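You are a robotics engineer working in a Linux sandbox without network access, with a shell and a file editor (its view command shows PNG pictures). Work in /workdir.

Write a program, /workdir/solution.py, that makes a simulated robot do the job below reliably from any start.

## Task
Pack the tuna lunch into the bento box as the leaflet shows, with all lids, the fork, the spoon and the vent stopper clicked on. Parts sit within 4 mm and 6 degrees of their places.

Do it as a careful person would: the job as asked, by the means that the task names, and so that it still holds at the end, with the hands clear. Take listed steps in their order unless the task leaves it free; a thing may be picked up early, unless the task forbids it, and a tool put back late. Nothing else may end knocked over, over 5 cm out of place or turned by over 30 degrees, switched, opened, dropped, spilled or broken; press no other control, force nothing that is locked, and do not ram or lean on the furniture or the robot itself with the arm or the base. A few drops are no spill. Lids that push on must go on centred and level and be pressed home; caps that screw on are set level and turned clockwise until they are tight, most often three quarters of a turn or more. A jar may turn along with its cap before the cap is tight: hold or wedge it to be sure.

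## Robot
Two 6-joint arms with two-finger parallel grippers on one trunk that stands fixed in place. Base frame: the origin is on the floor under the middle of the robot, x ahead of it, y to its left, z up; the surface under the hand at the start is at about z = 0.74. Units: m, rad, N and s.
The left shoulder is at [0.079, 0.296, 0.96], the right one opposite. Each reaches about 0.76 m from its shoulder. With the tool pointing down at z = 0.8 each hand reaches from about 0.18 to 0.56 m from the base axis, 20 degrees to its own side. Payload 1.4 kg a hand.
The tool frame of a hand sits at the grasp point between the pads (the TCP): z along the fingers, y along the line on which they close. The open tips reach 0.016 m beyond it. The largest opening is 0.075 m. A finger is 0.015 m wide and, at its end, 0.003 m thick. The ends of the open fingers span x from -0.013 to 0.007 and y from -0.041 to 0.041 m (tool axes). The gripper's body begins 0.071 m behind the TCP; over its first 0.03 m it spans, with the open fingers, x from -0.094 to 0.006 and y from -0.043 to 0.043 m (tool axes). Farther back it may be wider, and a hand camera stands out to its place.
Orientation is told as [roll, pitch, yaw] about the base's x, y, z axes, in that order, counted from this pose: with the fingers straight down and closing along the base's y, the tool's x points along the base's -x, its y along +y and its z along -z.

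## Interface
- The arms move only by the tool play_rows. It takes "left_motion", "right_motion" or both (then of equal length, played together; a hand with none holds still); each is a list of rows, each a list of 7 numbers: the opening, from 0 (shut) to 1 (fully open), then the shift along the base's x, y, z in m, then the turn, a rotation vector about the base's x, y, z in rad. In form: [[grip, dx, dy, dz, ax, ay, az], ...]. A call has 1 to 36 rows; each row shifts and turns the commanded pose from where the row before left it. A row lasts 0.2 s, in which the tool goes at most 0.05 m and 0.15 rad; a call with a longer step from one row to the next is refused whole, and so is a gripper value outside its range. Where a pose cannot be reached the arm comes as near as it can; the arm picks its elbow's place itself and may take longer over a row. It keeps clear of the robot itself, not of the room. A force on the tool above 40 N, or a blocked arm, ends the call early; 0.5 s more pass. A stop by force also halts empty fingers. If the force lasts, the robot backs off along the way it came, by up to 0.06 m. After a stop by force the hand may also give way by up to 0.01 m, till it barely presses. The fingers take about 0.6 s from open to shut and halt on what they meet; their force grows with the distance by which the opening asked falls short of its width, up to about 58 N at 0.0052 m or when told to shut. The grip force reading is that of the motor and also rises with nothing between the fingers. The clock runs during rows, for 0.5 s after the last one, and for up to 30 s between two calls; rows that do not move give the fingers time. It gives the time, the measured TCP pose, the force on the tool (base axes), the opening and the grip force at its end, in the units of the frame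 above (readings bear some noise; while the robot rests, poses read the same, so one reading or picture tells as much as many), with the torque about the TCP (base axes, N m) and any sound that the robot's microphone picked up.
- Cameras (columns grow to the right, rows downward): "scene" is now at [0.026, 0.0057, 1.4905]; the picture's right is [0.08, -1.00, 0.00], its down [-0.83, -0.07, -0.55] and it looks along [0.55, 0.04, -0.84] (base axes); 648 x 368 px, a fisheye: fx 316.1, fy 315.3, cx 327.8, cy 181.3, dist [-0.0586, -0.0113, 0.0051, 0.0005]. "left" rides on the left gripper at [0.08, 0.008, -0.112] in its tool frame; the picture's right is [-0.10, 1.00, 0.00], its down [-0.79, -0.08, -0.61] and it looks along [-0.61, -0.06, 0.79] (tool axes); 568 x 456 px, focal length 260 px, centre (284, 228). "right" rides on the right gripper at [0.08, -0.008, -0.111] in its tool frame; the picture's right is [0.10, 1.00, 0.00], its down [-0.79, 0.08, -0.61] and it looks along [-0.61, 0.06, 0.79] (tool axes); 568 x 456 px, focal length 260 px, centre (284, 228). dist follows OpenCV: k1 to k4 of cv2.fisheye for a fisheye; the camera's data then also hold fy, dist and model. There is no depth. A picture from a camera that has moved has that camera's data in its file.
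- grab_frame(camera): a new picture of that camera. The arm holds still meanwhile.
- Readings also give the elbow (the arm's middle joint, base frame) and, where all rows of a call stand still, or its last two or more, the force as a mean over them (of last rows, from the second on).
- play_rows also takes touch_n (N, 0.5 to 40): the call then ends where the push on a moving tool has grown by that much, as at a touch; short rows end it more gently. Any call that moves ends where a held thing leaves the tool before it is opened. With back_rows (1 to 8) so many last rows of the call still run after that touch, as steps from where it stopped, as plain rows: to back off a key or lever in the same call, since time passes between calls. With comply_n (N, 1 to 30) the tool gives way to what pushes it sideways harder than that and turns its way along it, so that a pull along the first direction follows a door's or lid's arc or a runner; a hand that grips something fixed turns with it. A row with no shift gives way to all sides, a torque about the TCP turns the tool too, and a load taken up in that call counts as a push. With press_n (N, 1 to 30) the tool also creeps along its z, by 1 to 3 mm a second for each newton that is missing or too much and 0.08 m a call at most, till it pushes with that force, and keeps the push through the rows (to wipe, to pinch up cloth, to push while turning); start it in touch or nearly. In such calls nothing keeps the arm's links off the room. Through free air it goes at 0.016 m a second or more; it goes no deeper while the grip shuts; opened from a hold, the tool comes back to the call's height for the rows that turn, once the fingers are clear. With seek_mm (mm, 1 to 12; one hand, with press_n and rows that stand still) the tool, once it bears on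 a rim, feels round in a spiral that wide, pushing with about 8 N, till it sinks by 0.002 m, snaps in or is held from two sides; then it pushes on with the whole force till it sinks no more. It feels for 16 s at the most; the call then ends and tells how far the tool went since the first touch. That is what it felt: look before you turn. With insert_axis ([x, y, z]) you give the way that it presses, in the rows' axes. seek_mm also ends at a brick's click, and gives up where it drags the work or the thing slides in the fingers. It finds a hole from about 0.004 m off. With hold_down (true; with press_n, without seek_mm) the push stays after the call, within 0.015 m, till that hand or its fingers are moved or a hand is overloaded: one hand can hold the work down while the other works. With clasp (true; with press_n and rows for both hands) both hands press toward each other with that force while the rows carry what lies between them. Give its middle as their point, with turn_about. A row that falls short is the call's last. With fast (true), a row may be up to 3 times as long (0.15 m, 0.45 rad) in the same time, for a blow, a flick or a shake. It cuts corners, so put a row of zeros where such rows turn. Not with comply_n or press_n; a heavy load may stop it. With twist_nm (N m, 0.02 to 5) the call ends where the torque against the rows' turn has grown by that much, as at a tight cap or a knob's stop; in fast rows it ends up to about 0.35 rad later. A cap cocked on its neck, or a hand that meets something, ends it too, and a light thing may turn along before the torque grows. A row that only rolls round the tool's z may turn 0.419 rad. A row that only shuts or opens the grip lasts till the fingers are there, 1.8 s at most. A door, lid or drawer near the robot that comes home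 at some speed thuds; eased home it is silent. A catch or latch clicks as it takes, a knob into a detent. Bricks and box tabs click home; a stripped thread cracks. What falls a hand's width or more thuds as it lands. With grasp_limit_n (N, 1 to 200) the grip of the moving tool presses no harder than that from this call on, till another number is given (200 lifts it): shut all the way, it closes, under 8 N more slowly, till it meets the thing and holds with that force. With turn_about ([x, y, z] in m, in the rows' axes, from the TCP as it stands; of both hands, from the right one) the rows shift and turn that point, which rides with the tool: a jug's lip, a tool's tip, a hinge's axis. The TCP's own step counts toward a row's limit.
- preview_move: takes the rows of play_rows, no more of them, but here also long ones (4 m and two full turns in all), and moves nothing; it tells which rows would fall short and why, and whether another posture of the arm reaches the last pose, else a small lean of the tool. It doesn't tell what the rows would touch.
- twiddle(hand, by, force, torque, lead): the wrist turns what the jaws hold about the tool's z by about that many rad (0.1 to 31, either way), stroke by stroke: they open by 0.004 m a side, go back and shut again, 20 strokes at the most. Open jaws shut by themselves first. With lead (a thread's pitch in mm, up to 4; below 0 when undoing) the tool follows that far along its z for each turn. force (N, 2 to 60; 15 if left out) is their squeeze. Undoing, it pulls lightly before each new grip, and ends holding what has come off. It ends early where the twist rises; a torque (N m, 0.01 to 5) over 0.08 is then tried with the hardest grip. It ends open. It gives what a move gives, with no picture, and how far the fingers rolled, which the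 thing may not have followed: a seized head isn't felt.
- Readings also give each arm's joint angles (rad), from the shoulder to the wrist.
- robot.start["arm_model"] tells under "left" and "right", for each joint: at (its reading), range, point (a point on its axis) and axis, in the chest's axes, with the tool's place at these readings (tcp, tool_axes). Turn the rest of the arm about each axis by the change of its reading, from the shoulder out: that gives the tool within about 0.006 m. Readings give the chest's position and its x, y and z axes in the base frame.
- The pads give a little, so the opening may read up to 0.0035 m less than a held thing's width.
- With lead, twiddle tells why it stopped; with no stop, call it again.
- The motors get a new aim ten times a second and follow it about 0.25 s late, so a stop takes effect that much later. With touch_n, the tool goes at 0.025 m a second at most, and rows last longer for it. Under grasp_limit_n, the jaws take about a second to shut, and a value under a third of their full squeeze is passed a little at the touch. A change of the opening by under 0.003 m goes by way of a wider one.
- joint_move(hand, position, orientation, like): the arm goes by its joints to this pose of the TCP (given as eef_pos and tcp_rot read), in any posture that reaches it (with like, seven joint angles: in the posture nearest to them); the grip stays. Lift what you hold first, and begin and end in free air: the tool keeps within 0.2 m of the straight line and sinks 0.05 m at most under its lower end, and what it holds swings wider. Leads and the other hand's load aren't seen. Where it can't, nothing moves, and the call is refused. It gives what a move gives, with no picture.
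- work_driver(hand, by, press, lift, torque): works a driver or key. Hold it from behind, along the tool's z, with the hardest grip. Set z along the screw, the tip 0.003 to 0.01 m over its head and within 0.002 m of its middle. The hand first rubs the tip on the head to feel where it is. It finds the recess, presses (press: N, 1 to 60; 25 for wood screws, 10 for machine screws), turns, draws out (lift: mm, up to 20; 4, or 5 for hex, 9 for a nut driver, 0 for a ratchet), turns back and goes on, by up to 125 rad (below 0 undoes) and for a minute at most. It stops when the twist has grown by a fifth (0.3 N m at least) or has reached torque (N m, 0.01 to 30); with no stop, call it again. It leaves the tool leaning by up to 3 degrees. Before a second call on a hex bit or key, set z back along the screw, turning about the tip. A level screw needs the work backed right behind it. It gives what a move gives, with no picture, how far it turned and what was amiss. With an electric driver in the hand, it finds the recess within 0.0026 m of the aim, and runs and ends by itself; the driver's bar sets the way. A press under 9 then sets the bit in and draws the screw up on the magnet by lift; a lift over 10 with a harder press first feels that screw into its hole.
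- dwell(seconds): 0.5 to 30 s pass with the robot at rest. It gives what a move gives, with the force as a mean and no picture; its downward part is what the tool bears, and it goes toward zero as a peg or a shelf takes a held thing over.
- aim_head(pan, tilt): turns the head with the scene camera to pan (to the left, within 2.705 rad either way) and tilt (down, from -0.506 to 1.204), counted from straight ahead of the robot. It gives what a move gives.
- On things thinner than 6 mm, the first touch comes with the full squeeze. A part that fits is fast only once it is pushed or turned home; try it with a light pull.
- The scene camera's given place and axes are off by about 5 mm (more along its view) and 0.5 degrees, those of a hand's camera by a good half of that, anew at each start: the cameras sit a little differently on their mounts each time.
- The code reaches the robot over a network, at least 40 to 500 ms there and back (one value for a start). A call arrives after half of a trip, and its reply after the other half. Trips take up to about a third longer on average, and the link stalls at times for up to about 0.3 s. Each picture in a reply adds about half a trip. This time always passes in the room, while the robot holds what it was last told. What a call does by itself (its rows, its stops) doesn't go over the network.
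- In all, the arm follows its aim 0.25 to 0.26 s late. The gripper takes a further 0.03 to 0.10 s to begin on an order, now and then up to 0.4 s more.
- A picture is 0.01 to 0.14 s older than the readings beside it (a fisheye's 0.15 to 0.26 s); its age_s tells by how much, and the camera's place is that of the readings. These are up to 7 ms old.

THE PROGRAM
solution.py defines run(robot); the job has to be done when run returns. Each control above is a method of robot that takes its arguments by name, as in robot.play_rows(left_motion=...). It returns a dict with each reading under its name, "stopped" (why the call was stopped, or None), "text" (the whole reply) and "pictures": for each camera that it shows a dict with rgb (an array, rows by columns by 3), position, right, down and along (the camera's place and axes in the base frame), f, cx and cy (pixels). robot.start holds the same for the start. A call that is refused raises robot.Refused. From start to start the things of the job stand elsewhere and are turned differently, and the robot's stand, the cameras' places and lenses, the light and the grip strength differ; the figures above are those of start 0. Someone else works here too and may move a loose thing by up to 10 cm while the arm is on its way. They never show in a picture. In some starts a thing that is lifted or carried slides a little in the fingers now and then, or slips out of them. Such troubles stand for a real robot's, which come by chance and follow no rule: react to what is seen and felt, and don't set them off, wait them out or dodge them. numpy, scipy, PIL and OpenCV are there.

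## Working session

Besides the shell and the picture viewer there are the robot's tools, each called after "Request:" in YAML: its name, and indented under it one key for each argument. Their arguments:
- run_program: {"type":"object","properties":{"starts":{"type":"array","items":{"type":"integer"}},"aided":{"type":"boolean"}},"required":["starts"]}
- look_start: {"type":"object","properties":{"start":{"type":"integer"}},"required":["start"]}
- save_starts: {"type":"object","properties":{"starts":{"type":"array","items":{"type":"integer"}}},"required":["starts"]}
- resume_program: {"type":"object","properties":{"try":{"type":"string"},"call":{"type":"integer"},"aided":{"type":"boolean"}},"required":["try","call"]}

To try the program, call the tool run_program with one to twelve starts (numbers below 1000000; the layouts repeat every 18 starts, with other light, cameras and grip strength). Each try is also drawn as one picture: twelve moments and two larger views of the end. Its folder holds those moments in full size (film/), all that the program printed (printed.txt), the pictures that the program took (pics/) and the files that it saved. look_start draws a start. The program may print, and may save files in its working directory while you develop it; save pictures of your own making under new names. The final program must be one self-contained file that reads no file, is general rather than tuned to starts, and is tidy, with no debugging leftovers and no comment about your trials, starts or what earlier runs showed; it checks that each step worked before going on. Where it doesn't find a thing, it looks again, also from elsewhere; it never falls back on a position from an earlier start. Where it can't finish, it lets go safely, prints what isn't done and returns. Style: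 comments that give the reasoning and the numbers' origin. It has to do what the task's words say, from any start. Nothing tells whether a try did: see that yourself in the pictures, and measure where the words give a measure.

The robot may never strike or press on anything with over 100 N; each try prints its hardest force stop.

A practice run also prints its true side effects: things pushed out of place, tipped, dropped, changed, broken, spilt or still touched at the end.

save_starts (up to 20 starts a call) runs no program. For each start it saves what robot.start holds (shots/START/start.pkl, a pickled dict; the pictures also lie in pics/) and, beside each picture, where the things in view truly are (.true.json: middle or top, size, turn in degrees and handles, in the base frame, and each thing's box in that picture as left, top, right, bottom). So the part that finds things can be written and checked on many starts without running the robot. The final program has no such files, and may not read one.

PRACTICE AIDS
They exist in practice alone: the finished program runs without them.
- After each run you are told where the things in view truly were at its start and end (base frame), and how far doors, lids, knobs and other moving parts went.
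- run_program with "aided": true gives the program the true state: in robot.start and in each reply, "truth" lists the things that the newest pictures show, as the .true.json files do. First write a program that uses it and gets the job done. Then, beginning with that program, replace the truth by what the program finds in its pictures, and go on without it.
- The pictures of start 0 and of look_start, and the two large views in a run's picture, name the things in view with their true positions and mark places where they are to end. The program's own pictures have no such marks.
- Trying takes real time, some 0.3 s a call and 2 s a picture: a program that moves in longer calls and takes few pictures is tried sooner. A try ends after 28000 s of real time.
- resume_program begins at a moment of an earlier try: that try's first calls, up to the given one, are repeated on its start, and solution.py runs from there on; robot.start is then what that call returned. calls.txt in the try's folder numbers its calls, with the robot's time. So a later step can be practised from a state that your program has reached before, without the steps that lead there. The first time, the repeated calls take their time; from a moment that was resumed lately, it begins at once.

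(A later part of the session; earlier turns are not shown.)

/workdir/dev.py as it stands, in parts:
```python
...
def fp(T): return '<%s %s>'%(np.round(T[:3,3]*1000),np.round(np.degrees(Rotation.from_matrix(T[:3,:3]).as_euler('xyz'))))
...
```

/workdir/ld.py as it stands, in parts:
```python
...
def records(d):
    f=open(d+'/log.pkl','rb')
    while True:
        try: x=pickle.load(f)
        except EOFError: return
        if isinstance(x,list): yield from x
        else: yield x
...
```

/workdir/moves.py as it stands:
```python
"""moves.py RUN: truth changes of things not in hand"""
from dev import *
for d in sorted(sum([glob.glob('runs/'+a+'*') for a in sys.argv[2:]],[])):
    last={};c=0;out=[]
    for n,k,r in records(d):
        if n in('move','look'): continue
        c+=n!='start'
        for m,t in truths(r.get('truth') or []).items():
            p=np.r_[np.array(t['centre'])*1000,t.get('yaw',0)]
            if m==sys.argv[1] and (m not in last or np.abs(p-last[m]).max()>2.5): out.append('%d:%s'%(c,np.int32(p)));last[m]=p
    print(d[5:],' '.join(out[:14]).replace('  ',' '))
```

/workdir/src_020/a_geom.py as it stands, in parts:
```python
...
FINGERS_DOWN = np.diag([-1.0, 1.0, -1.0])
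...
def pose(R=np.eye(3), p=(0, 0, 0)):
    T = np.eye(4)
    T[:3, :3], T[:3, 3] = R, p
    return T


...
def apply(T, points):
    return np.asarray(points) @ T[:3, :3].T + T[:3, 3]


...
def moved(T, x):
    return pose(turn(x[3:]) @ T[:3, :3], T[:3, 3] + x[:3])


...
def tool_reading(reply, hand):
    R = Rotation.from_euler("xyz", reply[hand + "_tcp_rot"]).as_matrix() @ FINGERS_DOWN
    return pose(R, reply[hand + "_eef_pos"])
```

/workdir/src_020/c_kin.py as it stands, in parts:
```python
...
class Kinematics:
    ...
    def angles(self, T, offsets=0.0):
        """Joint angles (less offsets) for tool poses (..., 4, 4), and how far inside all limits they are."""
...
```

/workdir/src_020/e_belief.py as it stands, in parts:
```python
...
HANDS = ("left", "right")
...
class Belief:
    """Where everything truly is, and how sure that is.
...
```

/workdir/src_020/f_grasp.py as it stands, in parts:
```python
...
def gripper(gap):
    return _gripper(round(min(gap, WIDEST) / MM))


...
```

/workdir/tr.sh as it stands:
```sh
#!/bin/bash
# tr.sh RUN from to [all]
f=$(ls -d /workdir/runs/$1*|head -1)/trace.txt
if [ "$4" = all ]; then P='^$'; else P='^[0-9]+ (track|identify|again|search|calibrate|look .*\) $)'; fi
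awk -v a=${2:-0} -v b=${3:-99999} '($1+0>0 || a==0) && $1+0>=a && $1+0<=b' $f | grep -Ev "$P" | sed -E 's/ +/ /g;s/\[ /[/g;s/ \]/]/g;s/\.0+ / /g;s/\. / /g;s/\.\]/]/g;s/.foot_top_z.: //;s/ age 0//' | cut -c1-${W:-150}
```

```bash
cd /workdir && export OMP_NUM_THREADS=1 OPENBLAS_NUM_THREADS=1 && cat src/c_kin.py | sed -n 1,200p; cat > t88.py <<'E'
"""t88.py RUN call: the commanded path of a call"""
from dev import *
d=glob.glob('runs/'+sys.argv[1]+'*')[0];want=int(sys.argv[2]);c=0
for n,k,r in records(d):
    if n=='start': B=Belief(r);cmd={h:tool_reading(r,h) for h in HANDS};continue
    if n in('look','move'): continue
    c+=1
    if n=='play_rows':
        h='left' if 'left_motion' in k else 'right'
        for i,row in enumerate(k[h+'_motion']):
            cmd[h]=moved(cmd[h],np.array(row[1:]))
            if c==want and i%2: q,room=B.kinematics[h].angles(cmd[h]);print(i,fp(cmd[h]),np.round(np.degrees(q)),'%.2f'%room,'low %.0f'%(apply(cmd[h],gripper(.01).corners)[:,2].min()*1000))
        if c==want: print(r['text'][:900]);break
        if r['stopped']: cmd[h]=tool_reading(r,h)
    if n=='joint_move': cmd[k['hand']]=pose(Rotation.from_euler('xyz',k['orientation']).as_matrix()@FINGERS_DOWN.T,k['position'])
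E
python t88.py 020_start74 627
```

```text
# ---------------------------------------------------------------- arm kinematics

class Kinematics:
    """Closed-form model of one arm, with its lengths and ranges taken from robot.start.

    Angles: azimuth, then shoulder, elbow and wrist pitch in that vertical plane, the wrist's
    swing out of the plane, and the roll about the tool's z.
    """

    def __init__(self, start, hand):
        model = start["arm_model"][hand]
        used = [0, 1, 3, 4, 5, 6]  # the third entry is a stand-in without any range
        points = np.array(model["point"])[used] + start["chest position"]
        axes, at = np.array(model["axis"])[used], np.array(model["at"])[used]
        tool = np.array(model["tool_axes"])
        wrist = points[5] + axes[5] * ((points[4] - points[5]) @ axes[5])
        self.foot = np.r_[points[0, :2], points[1, 2]]
        self.offset = norm(points[1] - self.foot)
        self.upper, self.fore, self.link = norm(np.diff([*points[1:4], wrist], axis=0))
        self.tcp = tool @ (np.array(model["tcp"]) + start["chest position"] - wrist)
        forearm = points[3] - points[2]
        crank = np.arctan2(norm(forearm[:2]), forearm[2]) - at[1] - at[2]
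        zero = np.array([0, 0, crank, -crank, -np.pi / 2, 0])
        self.low, self.high = np.array(model["range"])[used].T + zero
        self.low[0], self.high[0] = -2.0, 2.0  # nothing of the job lies behind the robot

    def chain(self, q):
        """Tool pose, and axis and a point of each joint."""
        out, side = np.array([np.cos(q[0]), np.sin(q[0]), 0]), np.array([-np.sin(q[0]), np.cos(q[0]), 0])
        links = [np.sin(a) * out + np.cos(a) * UP for a in np.cumsum(q[1:4])]
        points = np.cumsum([self.foot, self.offset * out, self.upper * links[0],
                            self.fore * links[1], self.link * links[2], np.zeros(3)], axis=0)
        across = np.cross(side, links[2])
        z = np.cos(q[4]) * links[2] + np.sin(q[4]) * side
        x = np.cos(q[5]) * across + np.sin(q[5]) * np.cross(z, across)
        R = np.array([x, np.cross(z, x), z]).T
        return pose(R, points[5] + R @ self.tcp), np.array([UP, side, side, side, -across, z]), points

    def angles(self, T, offsets=0.0):
        """Joint angles (less offsets) for tool poses (..., 4, 4), and how far inside all limits they are."""
        x, z = T[..., :3, 0], T[..., :3, 2]
        wrist = T[..., :3, 3] - T[..., :3, :3] @ self.tcp - self.foot
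        azimuth = np.arctan2(wrist[..., 1], wrist[..., 0])
        c, s = np.cos(azimuth), np.sin(azimuth)
        side = np.stack([-s, c, 0 * c], -1)
        pitch = np.arctan2(c * z[..., 0] + s * z[..., 1], z[..., 2]) % (2 * np.pi)
        across = np.stack([c * np.cos(pitch), s * np.cos(pitch), -np.sin(pitch)], -1)
        roll = np.arctan2((x * np.cross(z, across)).sum(-1), (x * across).sum(-1))
        out = norm(wrist[..., :2]) - self.offset - self.link * np.sin(pitch)
        up = wrist[..., 2] - self.link * np.cos(pitch)
        bend = (out ** 2 + up ** 2 - self.upper ** 2 - self.fore ** 2) / (2 * self.upper * self.fore)
        elbow = np.arccos(np.clip(bend, -1, 1))
        shoulder = np.arctan2(out, up) - np.arctan2(self.fore * np.sin(elbow), self.upper + self.fore * np.cos(elbow))
        swing = np.arcsin(np.clip((z * side).sum(-1), -1, 1))
        q = np.stack([azimuth, shoulder, elbow, pitch - shoulder - elbow, swing, roll], -1) - offsets
        # The robot keeps the readings within the ranges, and the joints' stops do the same for the true angles.
        room = np.minimum(q + np.minimum(offsets, 0) - self.low, self.high - q - np.maximum(offsets, 0))
        # An almost straight elbow bends a lot for very little reach, so its room is counted by reach.
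        room[..., 2] = np.minimum(room[..., 2], 1.2 * (np.cos(max(self.low[2], 0)) - bend))
        return q, room.min(-1)

1 <[477. 429. 815.] [-177.  -33.  116.]> [ 2. 65. 41. 91. 28. 61.] 0.19 low 798
3 <[477. 429. 853.] [-177.  -33.  116.]> [ 2. 62. 39. 97. 28. 61.] 0.09 low 836
5 <[458. 422. 889.] [-177.  -33.  116.]> [ 1. 54. 46. 98. 28. 60.] 0.06 low 872
7 <[398. 388. 890.] [-177.  -33.  129.]> [-1. 47. 59. 99. 23. 44.] 0.05 low 873
9 <[351. 356. 891.] [-178.  -33.  143.]> [-2. 42. 68. 99. 16. 30.] 0.05 low 874
11 <[436. 358. 866.] [175. -22. 150.]> [-1. 53. 47. 97. 15. 28.] 0.08 low 849
13 <[520. 359. 842.] [170. -11. 155.]> [  0.  72.  12. 101.  14.  25.] 0.00 low 824
15 <[542. 340. 832.] [170.  -3. 161.]> [-1. 72. 12. 96. 10. 19.] 0.03 low 815
17 <[540. 303. 826.] [177.  -0. 173.]> [-1. 72. 12. 96.  3.  6.] 0.03 low 810
19 <[538. 265. 826.] [-176.   -0. -176.]> [-2. 72. 12. 96. -4. -6.] 0.03 low 810
21 <[539. 228. 834.] [-169.   -3. -164.]> [ -3.  72.  12.  96. -11. -19.] 0.03 low 816
23 <[542. 195. 848.] [-164.   -9. -152.]> [ -4.  71.  12.  96. -18. -33.] 0.03 low 830
25 <[466. 202. 867.] [-172.  -20. -147.]> [ -3.  56.  40.  95. -19. -36.] 0.12 low 849
27 <[390. 209. 886.] [ 179.  -31. -139.]> [ -2.  47.  59.  99. -20. -38.] 0.05 low 869
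29 <[445. 174. 884.] [ 179.  -30. -125.]> [ -3.  54.  45.  99. -25. -54.] 0.05 low 867
31 <[504. 144. 882.] [ 179.  -30. -112.]> [ -5.  62.  29.  99. -28. -71.] 0.05 low 865
33 <[551. 124. 881.] [180. -29. -98.]> [ -6.  66.  22.  94. -29. -88.] 0.08 low 864
35 <[587. 116. 883.] [-180.  -29.  -84.]> [  -7.   64.   25.   83.  -28. -105.] 0.12 low 866
time_s: 1148.1
left_eef_pos: [0.5864, 0.1192, 0.882]
left_tcp_rot: [-0.002, 0.501, 1.67]
left_contact_force: [19.2, 0.3, 0.2]
left_torque: [0.0, 0.1, -0.1]
left_finger_gap: 0.0112
left_grip_force: 35.8
left_joint angles: [0.122, 1.117, 0.0, 0.677, 1.227, 1.084, 1.824]
left_elbow: [0.313, 0.2713, 1.0727]
right_eef_pos: [0.2146, -0.4105, 1.0006]
right_tcp_rot: [0.023, -0.037, -0.749]
right_contact_force: [-0.4, 0.5, -0.2]
right_torque: [0.0, 0.0, 0.03]
right_finger_gap: 0.0503
right_grip_force: 0.1
right_joint angles: [-0.656, -0.178, 0.0, 1.899, 1.382, 1.552, 0.093]
right_elbow: [0.0385, -0.2845, 1.2194]
left joints allow a turn about the tool's z of: [0.175, -0.175]
chest position: [0.0001, -0.0002, 0.9599]
chest axes: [[1.0, 0.0, 0.0], [0.0, 1.0, 0.0], [0.0, 0.0, 1.0]]
head pan, tilt: [0.002, 1.052]
```

```bash
cd /workdir && W=170 ./tr.sh 020_start81 535 575 all | grep -Ev "track box|^[0-9]+ cost" | head -40; echo; W=190 ./tr.sh 020_start87 244 312 | head -44; python moves.py box 020_start87
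```

```text
535 track fork 0.715 0.397 0.723
535 look left pic 112 (fork) 
535 seated fork True True True [0 0 0 0 -0 -0]
535 truth fork [-0.2 -55.1 75] yaw 0 {'tilt': 0, [0.811, 0.819]} box (0.475 0.168 0.771) -94.000
535 ===== stopper sim 979 real 1485 cpu 99
537 identify stopper ((pper 3 0.540 8.000) (pper 36 0.490 3.100) (pper 93 0.310 2.400) (pper 144 0.370 2.000) (pper 86 0.180 2.000))
537 look left pic 113 (stopper) MISSING
539 identify stopper ((pper 3 0.630 19.400) (pper 66 0.460 6.600) (pper 111 0.400 4.600) (pper 73 0.360 4.000) (pper 92 0.280 2.500))
539 look left pic 114 (stopper) 
539 route stopper ((left 0 20 [607 177 766] 34 0) (left 1 20 [463 72 826] 21 0))
541 track stopper 0 0 0
541 look left pic 115 (stopper) MISSING
541 TROUBLE stopper it has gone from its place
543 search scene stopper 0 None
545 search left stopper 0 None
548 search right stopper 0.343 <[613.3 168.6 745] [0 0 -8]>
551 identify stopper ((pper 1 0.460 5.000) (pper 40 0.610 3.300) (pper 87 0.160 2.000) (pper 93 0.200 2.000) (pper 142 0.360 1.200))
551 look left pic 119 (stopper) MISSING
553 identify stopper ((pper 4 0.460 9.700) (pper 38 0.470 7.200) (pper 142 0.400 2.300) (pper 87 0.140 2.000) (pper 93 0.180 2.000))
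553 look left pic 120 (stopper) MISSING
555 identify stopper ((pper 3 0.670 22.300) (pper 85 0.560 10.200) (pper 94 0.470 10.100) (pper 37 0.260 8.700) (pper 164 0.420 5.800))
555 look left pic 121 (stopper) 
555 route stopper ((left 0 20 [607 176 766] 34 0) (left 1 20 [463 72 826] 21 0))
557 track stopper 0 0 0
557 look left pic 122 (stopper) MISSING
557 TROUBLE stopper it has gone from its place
559 search scene stopper 0 None
561 search left stopper 0 None
564 search right stopper 0.322 <[613.3 169.6 745] [0 0 -4]>
567 identify stopper ((pper 1 0.490 5.500) (pper 39 0.650 3.600) (pper 90 0.180 2.000) (pper 90 0.190 2.000) (pper 142 0.360 1.300))
567 look left pic 126 (stopper) MISSING
569 identify stopper ((pper 4 0.520 11.700) (pper 37 0.440 6.900) (pper 52 0.440 4.000) (pper 90 0.180 2.000) (pper 90 0.180 2.000))
569 look left pic 127 (stopper) 
569 route stopper ((left 0 20 [608 177 764] 34 0) (left 1 20 [463 71 824] 21 0))
571 track stopper 0 0 0
571 look left pic 128 (stopper) MISSING
571 TROUBLE stopper it has gone from its place
573 search scene stopper 0 None
575 search left stopper 0 None

244 seated onion pot False True True [0.3 0.1 1 -0.2 -0 -0]
244 truth onion pot [78 -49 24] yaw -161 {'tilt': 0, [0.744, 0.784]} box (0.382 0.041 0.771) 90.000
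244 ===== mayonnaise pot lid sim 432 real 724 cpu 46
249 cost 3.214
249 route mayonnaise pot lid ((right 4 5 [234 -437 758] 64 0) (right 1 5 [433 -39 796] 50 0))
249 touch_top mayonnaise pot lid right <[197.2 -402.1 777] [180 -20 90]>
250 reply right right hand out of reach, approached as far as the arm can: row 12 (row 12: the arm would meet the robot's body; short by 0.019 m and 0 rad)
252 reply right right hand out of reach, approached as far as the arm can: row 9 (row 9: the arm would meet the robot's body; short by 0.017 m and 0 rad)
254 reply right right hand out of reach, approached as far as the arm can: row 12 (row 12: the arm would meet the robot's body; short by 0.017 m and 0 rad)
255 TROUBLE mayonnaise pot lid the arm didn't get there: a pose was out of reach
255 cost 3.214
255 route mayonnaise pot lid ((right 4 5 [234 -437 758] 64 0) (right 1 5 [433 -39 796] 50 0))
255 touch_top mayonnaise pot lid right <[197.2 -402.1 777] [180 -20 90]>
256 reply right right hand out of reach, approached as far as the arm can: row 9 (row 9: the arm would meet the robot's body; short by 0.016 m and 0 rad)
258 reply right right hand out of reach, approached as far as the arm can: row 9 (row 9: the arm would meet the robot's body; short by 0.018 m and 0 rad)
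260 reply right right hand out of reach, approached as far as the arm can: row 11 (row 11: the arm would meet the robot's body; short by 0.004 m and 0 rad)
261 TROUBLE mayonnaise pot lid the arm didn't get there: a pose was out of reach
261 cost 3.214
261 route mayonnaise pot lid ((right 4 5 [234 -437 758] 64 0) (right 1 5 [433 -39 796] 50 0))
261 touch_top mayonnaise pot lid right <[197.2 -402.1 777] [180 -20 90]>
262 reply right right hand out of reach, approached as far as the arm can: row 9 (row 9: the arm would meet the robot's body; short by 0.015 m and 0 rad)
264 reply right right hand out of reach, approached as far as the arm can: row 9 (row 9: the arm would meet the robot's body; short by 0.017 m and 0 rad)
266 reply right right hand out of reach, approached as far as the arm can: row 12 (row 12: the arm would meet the robot's body; short by 0.017 m and 0 rad)
267 TROUBLE mayonnaise pot lid the arm didn't get there: a pose was out of reach
267 cost 3.214
267 route mayonnaise pot lid ((right 4 5 [234 -437 758] 64 0) (right 1 5 [433 -39 796] 50 0))
267 touch_top mayonnaise pot lid right <[197.2 -402.1 777] [180 -20 90]>
268 reply right right hand out of reach, approached as far as the arm can: row 9 (row 9: the arm would meet the robot's body; short by 0.017 m and 0 rad)
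270 reply right right hand out of reach, approached as far as the arm can: row 9 (row 9: the arm would meet the robot's body; short by 0.017 m and 0 rad)
272 reply right right hand out of reach, approached as far as the arm can: row 12 (row 12: the arm would meet the robot's body; short by 0.016 m and 0 rad)
273 TROUBLE mayonnaise pot lid the arm didn't get there: a pose was out of reach
273 cost 3.214
273 route mayonnaise pot lid ((right 4 5 [234 -437 758] 64 0) (right 1 5 [433 -39 796] 50 0))
273 touch_top mayonnaise pot lid right <[199.7 -403.7 776.3] [180 -30 120]>
281 dragged [42.4 -42.4 -0] [-1.9 2.1 0.2]
286 route mayonnaise pot lid ((right 0 10 [201 -409 768] 64 0) (right 1 10 [432 -37 797] 50 0))
288 route mayonnaise pot lid ((right 0 5 [199 -412 767] 64 0) (right 1 5 [433 -39 796] 50 0))
290 look right pic 63 (mayonnaise pot lid) MISSING
290 TROUBLE mayonnaise pot lid it has gone from its place
294 cost 4.554
294 route mayonnaise pot lid ((right 0 25 [207 -406 761] 64 0) (right 2 25 [284 -189 771] 64 0) (right 2 0 [280 -185 768] 64 0) (right 1 0 [432 -39 796] 50 0))
296 route mayonnaise pot lid ((right 0 5 [201 -410 767] 64 0) (right 1 5 [433 -39 796] 50 0))
302 at grasp [-0 -0.3 -0.2 -0.1 0 -0]
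303 gap mayonnaise pot lid 0.045 <[-0.7 0.2 18.3] [-179.9 5.1 -180]>
020_start87 0:[382 42 771 90] 597:[394 43 771 90]
```

```bash
cd /workdir && cat src/e_belief.py | sed -n 1,175p; grep -n "def lid\|def bento\|def .*lid" -A12 src/b2_parts.py | head -50
```

```text
# ---------------------------------------------------------------- one Kalman filter for arms, cameras and parts

HANDS = ("left", "right")


def spread(shift, angle):
    return np.diag(np.r_[np.broadcast_to(shift, 3), np.broadcast_to(angle, 3)] ** 2)


class Belief:
    """Where everything truly is, and how sure that is.

    The readings are off by up to 6 degrees and 15 mm, almost wholly through errors that stay the
    same within a start: joint offsets, the arm's foot, the camera's mount, sag, and play in two
    joints. These are estimated along with the parts, so every picture of a part also calibrates
    the arm that took it. A part's pose is kept relative to what carries it.
    """

    def __init__(self, start):
        self.x, self.P = np.zeros(0), np.zeros((0, 0))
        self.slots, self.parent, self.nominal, self.shape = {}, {}, {}, {}
        self.kinematics = {hand: Kinematics(start, hand) for hand in HANDS}
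        self.q, self.way, self.mount, self.q_seen = {}, {}, {}, {}
        self.head = np.eye(4)
        for hand in HANDS:
            reading = tool_reading(start, hand)
            self.q[hand] = self.q_seen[hand] = self.kinematics[hand].angles(reading)[0]
            self.way[hand] = np.zeros(6)
            self.mount[hand] = inv(reading) @ View(start["pictures"][hand]).given
            self._add((hand, "joints"), np.diag(np.array([0.5, 1, 1, 3, 2, 3]) * DEG) ** 2)
            self._add((hand, "foot"), spread(3 * MM, 0.5 * DEG))
            self._add((hand, "mount"), spread(2.5 * MM, 0.25 * DEG))
            self._add((hand, "sag"), np.diag([0.02, 0.02, 0.05]) ** 2)
            self._add((hand, "rest"), self.REST)
        self._add("scene", spread([0.005, 0.005, 0.008], 0.5 * DEG))

    REST = spread(0.6 * MM, 0.15 * DEG)  # what the error model leaves over; it changes with posture
    PLAY = np.array([0.11, 0.01, 0, 0.01, 0.035, 0.01]) * DEG  # how far each link trails its motor
    SAG = np.array([-0.025, -0.01, -0.05])  # rad per m of lever, at shoulder, elbow and wrist

    def _add(self, key, covariance):
        if key not in self.slots:
            self.slots[key] = slice(len(self.x), len(self.x) + len(covariance))
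            self.x, self.P = np.pad(self.x, (0, len(covariance))), np.pad(self.P, (0, len(covariance)))
        k = self.slots[key]
        self.x[k], self.P[k], self.P[:, k] = 0, 0, 0
        self.P[k, k] = covariance

    def _get(self, key):
        return self.x[self.slots[key]]

    def note_reading(self, hand, reading):
        q = self.kinematics[hand].angles(reading)[0]
        change = q - self.q[hand]
        change[np.abs(change) < 0.08 * DEG] = 0
        self.way[hand] = np.clip(self.way[hand] + change / (0.12 * DEG), -1, 1)
        self.q[hand] = q

    def note_posture(self, hand):
        """Let the unmodelled error drift by how far the arm has gone since its last picture."""
        kept = np.exp(-norm((self.q[hand] - self.q_seen[hand]) * [1, 1, 1, 0.7, 0.7, 0.5]) / 0.8 - 0.03)
        k = self.slots[hand, "rest"]
        self.x[k] *= kept
        self.P[k] *= kept
        self.P[:, k] *= kept
        self.P[k, k] += (1 - kept ** 2) * self.REST
        self.q_seen[hand] = self.q[hand]

    def tool(self, hand, q=None):
        """The true tool pose at the present (or other) joint readings."""
        arm = self.kinematics[hand]
        q = self.q[hand] if q is None else q
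        T, axes, points = arm.chain(q)
        levers = np.cross(axes[1:4], apply(T, [-0.03, 0, -0.13]) - points[1:4])[:, 2]
        true = q + self._get((hand, "joints")) - self.PLAY * self.way[hand]
        true[1:4] += levers * (self.SAG + self._get((hand, "sag")))
        return moved(twist(self._get((hand, "foot")), arm.foot) @ arm.chain(true)[0], self._get((hand, "rest")))

    def reading_for(self, hand, T):
        """The pose that the readings have to show for the tool to be truly at T."""
        reading = T
        for _ in range(4):
            q = self.kinematics[hand].angles(reading)[0]
            reading = moved(self.kinematics[hand].chain(q)[0], difference(T, self.tool(hand, q)))
        return reading

    def reach(self, hand, tools):
        """Joint readings for many true tool poses, and their room to the limits; good to about a degree."""
        arm = self.kinematics[hand]
        return arm.angles(inv(twist(self._get((hand, "foot")), arm.foot)) @ tools, self._get((hand, "joints")))

    def pose(self, name):
        """Pose of a part, of a hand, or of a camera such as ("left", "camera")."""
        if name is None:
            return np.eye(4)
        if name in HANDS:
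            return self.tool(name)
        if name == ("scene", "camera"):
            return self.head @ twist(self._get("scene"))
        if isinstance(name, tuple):
            return self.tool(name[0]) @ self.mount[name[0]] @ twist(self._get((name[0], "mount")))
        return self.pose(self.parent[name]) @ self.nominal[name] @ twist(self._get(name), self.shape[name].middle)

    def _keys(self, name):
        if name is None:
            return []
        if name in HANDS:
            return [(name, part) for part in ("joints", "foot", "sag", "rest")]
        if isinstance(name, tuple):
            return ["scene"] if name[0] == "scene" else self._keys(name[0]) + [(name[0], "mount")]
        return self._keys(self.parent[name]) + [name]

    def relative(self, frame, name):
        """Pose of a part in a frame, and its Jacobian (shift of the part's middle, turn) by the state."""
        middle = flat(*self.shape[name].middle) if name in self.shape else np.eye(4)
        T = inv(self.pose(frame)) @ self.pose(name)
        J = np.zeros((6, len(self.x)))
        for key in set(self._keys(frame)) ^ set(self._keys(name)):  # what both share cancels out
            for i in range(self.slots[key].start, self.slots[key].stop):
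                self.x[i] += 1e-6
                other = inv(self.pose(frame)) @ self.pose(name)
                self.x[i] -= 1e-6
                change = (other[:3, :3] - T[:3, :3]) @ T[:3, :3].T
                J[:, i] = np.r_[((other - T) @ middle)[:3, 3], change[2, 1], change[0, 2], change[1, 0]] / 1e-6
        return T, J

    def covariance(self, frame, name):
        T, J = self.relative(frame, name)
        return T, J @ self.P @ J.T + spread(1e-5, 1e-4)

    def observe(self, frame, name, measured, information):
        """Take in a measured pose of a part in a frame. Large corrections are linearised twice."""
        middle = flat(*self.shape[name].middle) if name in self.shape else np.eye(4)
        before = self.x.copy()
        for _ in range(3):
            T, J = self.relative(frame, name)
            miss = difference(measured @ middle, T @ middle) + J @ (self.x - before)
            gain = self.P @ J.T @ np.linalg.solve(np.eye(6) + information @ J @ self.P @ J.T, information)
            step, self.x = before + gain @ miss - self.x, before + gain @ miss
            if np.abs(step).max() < 0.02:
                break
        self.P -= gain @ J @ self.P
        self.P = (self.P + self.P.T) / 2

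    def put(self, name, shape, T, covariance, parent=None):
        """Start a part afresh at T in its parent's frame. The covariance is in the part's own axes."""
        self.shape[name], self.parent[name], self.nominal[name] = shape, parent, T
        self._add(name, covariance)

    def attach(self, name, parent):
        """From now on the part goes with another parent; what is known about it stays."""
        T, J = self.relative(parent, name)
        A = np.eye(len(self.x))
        A[self.slots[name]] = np.kron(np.eye(2), T[:3, :3].T) @ J
        self.P = A @ self.P @ A.T
        self.x[self.slots[name]] = 0
        self.parent[name], self.nominal[name] = parent, T

    def forget(self, name):
        self.parent.pop(name, None)

    def loosen(self, name, covariance):
        self.P[self.slots[name], self.slots[name]] += covariance

21:def lid_shape():
22-    solids = [Solid(WHITE, oblong(130.8, 90.8, 6), 0, 11), Solid(TEAL, oblong(44.7, 6.8, 3.9), 11, 35, 3.4),
23-              Solid(DARK, oval(4.3, at=(100, 0), sides=16), 10.8, 11.1, weight=2)]
24-    for x, y in itertools.product((-54, 12), (-55, 55)):
25-        solids.append(Solid(WHITE, oblong(3.8, 6.7, at=(x, y)), 11, 15.5, step=2))
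26-        solids += [Solid(WHITE, oblong(3.8, 1.1, at=(x, y + side)), 11, 22.5, step=2) for side in (-7.8, 7.8)]
27-    return Shape(*solids)
28-
29-
30-def cap_shape(colour, outline, inner, height):
31-    """A lid that is hollow from below, 7 mm deep."""
32-    return Shape(Solid(colour, outline, -height, 0, 0, inner, -7, axes=np.diag([1, -1, -1])))
33-
```

```bash
cd /workdir && sed -n 33,140p src/b2_parts.py; sed -n 1,75p src/b1_solid.py
```

```text
def cutlery_shape(*head):
    return Shape(Solid(LIME, oblong(42.4, 6, at=(-22.3, 0)), 0, 8, 1.5), *head, only_outline=True)


def anticlockwise(outline):
    outline = np.array(outline, float)
    return outline if cv2.contourArea(np.float32(outline), True) > 0 else outline[::-1]


def finger_shape(gap):
    """The two fingers in the tool frame at an opening in mm, as the hand's camera sees them."""
    along_x, along_y = np.array([[0, 0, 1.0], [1, 0, 0], [0, 1, 0]]), np.array([[1.0, 0, 0], [0, 0, -1], [0, 1, 0]])
    solids = []
    for s in (-1, 1):
        for (z0, thick0), (z1, thick1) in itertools.pairwise(((16, 3.1), (0, 5.6), (-20, 10.9), (-45, 22), (-70, 22))):
            face = np.array([(0, z0), (thick0, z0), (thick1, z1), (0, z1)]) * [s, 1] + [s * gap / 2, 0]
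            solids.append(Solid(DARK, anticlockwise(face), 4.3 if z0 >= 0 else -45, 5.3, axes=along_x,
                                weight=z0 >= 0, step=1.2))
        solids.append(Solid(DARK, anticlockwise([(4.8, 16), (-6, 16), (-32, -20), (4.8, -20)]),
                            *sorted((-s * gap / 2, -s * (gap / 2 + 1))), axes=along_y, step=1.5))
    return Shape(*solids, only_outline=True)


SHAPES = {
    "box": box_shape(),
    "long divider": Shape(Solid(WHITE, oblong(123.6, 1.5), 0, 51.7, 0.3),
                          *[Solid(WHITE, oblong(1.4, 3, at=(30 + s * 3.5, 4.5)), 0, 45.5) for s in (-1, 1)]),
    "short divider": Shape(Solid(WHITE, oblong(46.6, 1.5), 0, 51.7, 0.3)),
    "ice pack": Shape(Solid(BLUE, oblong(50, 27, 3.6), 0, 15.7, 1.8)),
    "tub": Shape(Solid(WHITE, oblong(50, 27, 5), 0, 31.5, 0, oblong(48.4, 25.4, 3.4), 26, filled=True)),
    "tub lid": cap_shape(RED, oblong(52.4, 29.4, 5.6), oblong(50.5, 27.5, 3.7), 9.7),
    "crackers": Shape(Solid(ORANGE, oblong(25, 25), 0, 43.8, 1)),
    "lid": lid_shape(),
    "spoon": cutlery_shape(Solid(LIME, oval(23.4, 15, at=(41.4, 0)), 6.4, 6.7)),
    "fork": cutlery_shape(Solid(LIME, [(20, -5.8), (32, -11), (40, -11), (40, 11), (32, 11), (20, 5.8)], 5.1, 5.5),
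                          *[Solid(LIME, oblong(12.2, 1.55, at=(52.2, y)), 5.1, 5.5) for y in (-9.4, -3.1, 3.1, 9.4)]),
    "stopper": Shape(Solid(RUST, oval(7.8), 5, 16.5, 0.3, step=1.5), Solid(RUST, oval(4, sides=16), 0, 5, step=1.5)),
}
POTS = {"mayonnaise pot": YELLOW, "celery pot": GREEN, "onion pot": PURPLE}
for pot, pot_colour in POTS.items():
    SHAPES[pot] = Shape(Solid(pot_colour, oval(19.7), 0, 39.5, 0, oval(18.6), 34, filled=True, foot_bevel=0.7))
    SHAPES[pot + " lid"] = cap_shape(pot_colour, oval(22.75), oval(20.5), 9.8)

# Where each part goes, in the leaflet's order: on which part and at what pose (mm); how many equal
# ways round it fits; how high above its seat it first meets its guides; whether it clicks.
Seat = collections.namedtuple("Seat", "base pose turns entry clicks")
ROUND = 24  # round things are tried every 15 degrees


def seat(base, x, y, z, turns, entry, clicks=False, yaw=0.0):
    return Seat(base, flat(x * MM, y * MM, z * MM, yaw), turns, entry * MM, clicks)


SEATS = {"long divider": seat("box", 0, -12, 4, 1, 46.5),
         "short divider": seat("box", 30, 37.3, 4, 2, 46.5, yaw=np.pi / 2),
         "ice pack": seat("box", -48, 37, 4, 2, 21.5),
         "tub": seat("box", -48, 37, 20, 2, 6),
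         "tub lid": seat("tub", 0, 0, 24.8, 2, 7, True),
         **{pot: seat("box", x, -49, 4, ROUND, 9) for pot, x in zip(POTS, (-78, 0, 78))},
         **{pot + " lid": seat(pot, 0, 0, 32.8, ROUND, 7, True) for pot in POTS},
         "crackers": seat("box", 78, 37, 4, 4, 9),
         "lid": seat("box", 0, 0, 54.5, 1, 7.5, True),
         "spoon": seat("lid", 0, 55, 15, 1, 7.5, True),
         "fork": seat("lid", 0, -55, 15, 1, 7.5, True),
         "stopper": seat("lid", 100, 0, 6, ROUND, 5, True)}
DIVIDERS, CUTLERY = ("long divider", "short divider"), ("spoon", "fork")


def turns_of(name):
    return SEATS[name].turns if name in SEATS else 1


def stance(name, tilt=0.0, toward=0.0):
    """A part turned about its axis and then tipped over, with its middle over the origin and its lowest point at zero."""
    R = turn([0, tilt, 0]) @ turn([0, 0, toward])
    middle = R @ (SHAPES[name].middle * [0, 0, 1])
    return pose(R, (-middle[0], -middle[1], -(SHAPES[name].corners @ R[2]).min()))


def flipped(name, T, axis):
    """A part's pose after half a turn about one of its own axes."""
    return T @ twist(np.r_[0, 0, 0, np.pi * np.eye(3)[axis]], SHAPES[name].middle)

# ---------------------------------------------------------------- shapes built of upright prisms

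def oblong(a, b, radius=0.0, at=(0, 0)):
    """Outline with half sides a and b, anticlockwise."""
    if radius <= 0:
        return np.array([[a, -b], [a, b], [-a, b], [-a, -b]], float) + at
    corners = []
    for k, (sx, sy) in enumerate(((1, 1), (-1, 1), (-1, -1), (1, -1))):
        t = (k + np.linspace(0, 1, 5)) * np.pi / 2
        corners.append(np.c_[sx * (a - radius) + radius * np.cos(t), sy * (b - radius) + radius * np.sin(t)])
    return np.vstack(corners) + at


def oval(a, b=None, at=(0, 0), sides=32):
    t = np.arange(sides) * 2 * np.pi / sides
    return np.c_[a * np.cos(t), (b or a) * np.sin(t)] / np.cos(np.pi / sides) ** 0.5 + at


def side_normals(outline):
    along = unit(np.roll(outline, -1, 0) - outline)
    return np.c_[along[:, 1], -along[:, 0], np.zeros(len(along))]


def ray_span(planes, starts, directions):
    """Distances at which rays enter and leave a convex body."""
    rate = directions @ planes[0].T
    t = (planes[1] - starts @ planes[0].T) / np.where(np.abs(rate) < 1e-9, 1e-9, rate)
    return np.where(rate <= -1e-9, t, -9).max(1), np.where(rate > -1e-9, t, 9).min(1)


# Kinds of edge: a sharp one, a line on a round side, the foot of an inner wall, a rim with food behind it.
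RIM, FLANK, HOLLOW, BRIM = range(4)


class Solid:
    """A convex prism (given in mm), perhaps hollow from the top, with points along its edges."""

    def __init__(self, colour, outline, bottom, top, bevel=0.0, inner=None, floor=0.0,
                 weight=1.0, filled=False, foot_bevel=None, axes=np.eye(3), step=3.0):
        self.colour = colour
        outline = np.array(outline, float)
        self.body = self._planes(outline, bottom, top, axes)
        self.cavity = None if inner is None else self._planes(inner, floor, top + 100, axes)
        self.corners = np.vstack([np.c_[outline, np.full(len(outline), z)] for z in (bottom, top)]) @ axes.T * MM
        self.filling = np.c_[inner, np.full(len(inner), top)] * MM if filled else None
        self.middle = self.corners.mean(0)
        self.radius = norm(self.corners - self.middle).max()
        rows = []

        def add(a, b, normal1, normal2, kind, rounding=bevel):
            length = norm(b - a)
            count = max(1, round(length / step))
            for share in (np.arange(count) + 0.5) / count:
                vectors = np.array([(a + (b - a) * share) * MM, (b - a) / length, normal1, normal2]) @ axes.T
                rows.append(np.r_[vectors.ravel(), kind, rounding * MM, weight * length / count / 3])

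        for ring, sign, low in ((outline, 1, bottom), (inner, -1, floor)):
            if ring is None or not weight:
                continue
            normals = side_normals(ring) * sign
            for i, (a, b) in enumerate(zip(ring, np.roll(ring, -1, 0))):
                add(np.r_[a, top], np.r_[b, top], normals[i], UP, BRIM if filled and sign < 0 else RIM)
                sharp = normals[i - 1] @ normals[i] < 0.7
                if sign > 0:
                    add(np.r_[a, low], np.r_[b, low], normals[i], -UP, RIM, bevel if foot_bevel is None else foot_bevel)
                    add(np.r_[a, low], np.r_[a, top], normals[i - 1], normals[i], RIM if sharp else FLANK)
                elif not filled:
                    add(np.r_[a, low], np.r_[b, low], normals[i], UP, HOLLOW)
        self.edges = np.array(rows).reshape(-1, 15)

    @staticmethod
    def _planes(outline, bottom, top, axes):
        normals = side_normals(outline)
        return np.vstack([normals, UP, -UP]) @ axes.T, np.r_[(normals[:, :2] * outline).sum(1), top, -bottom] * MM
```

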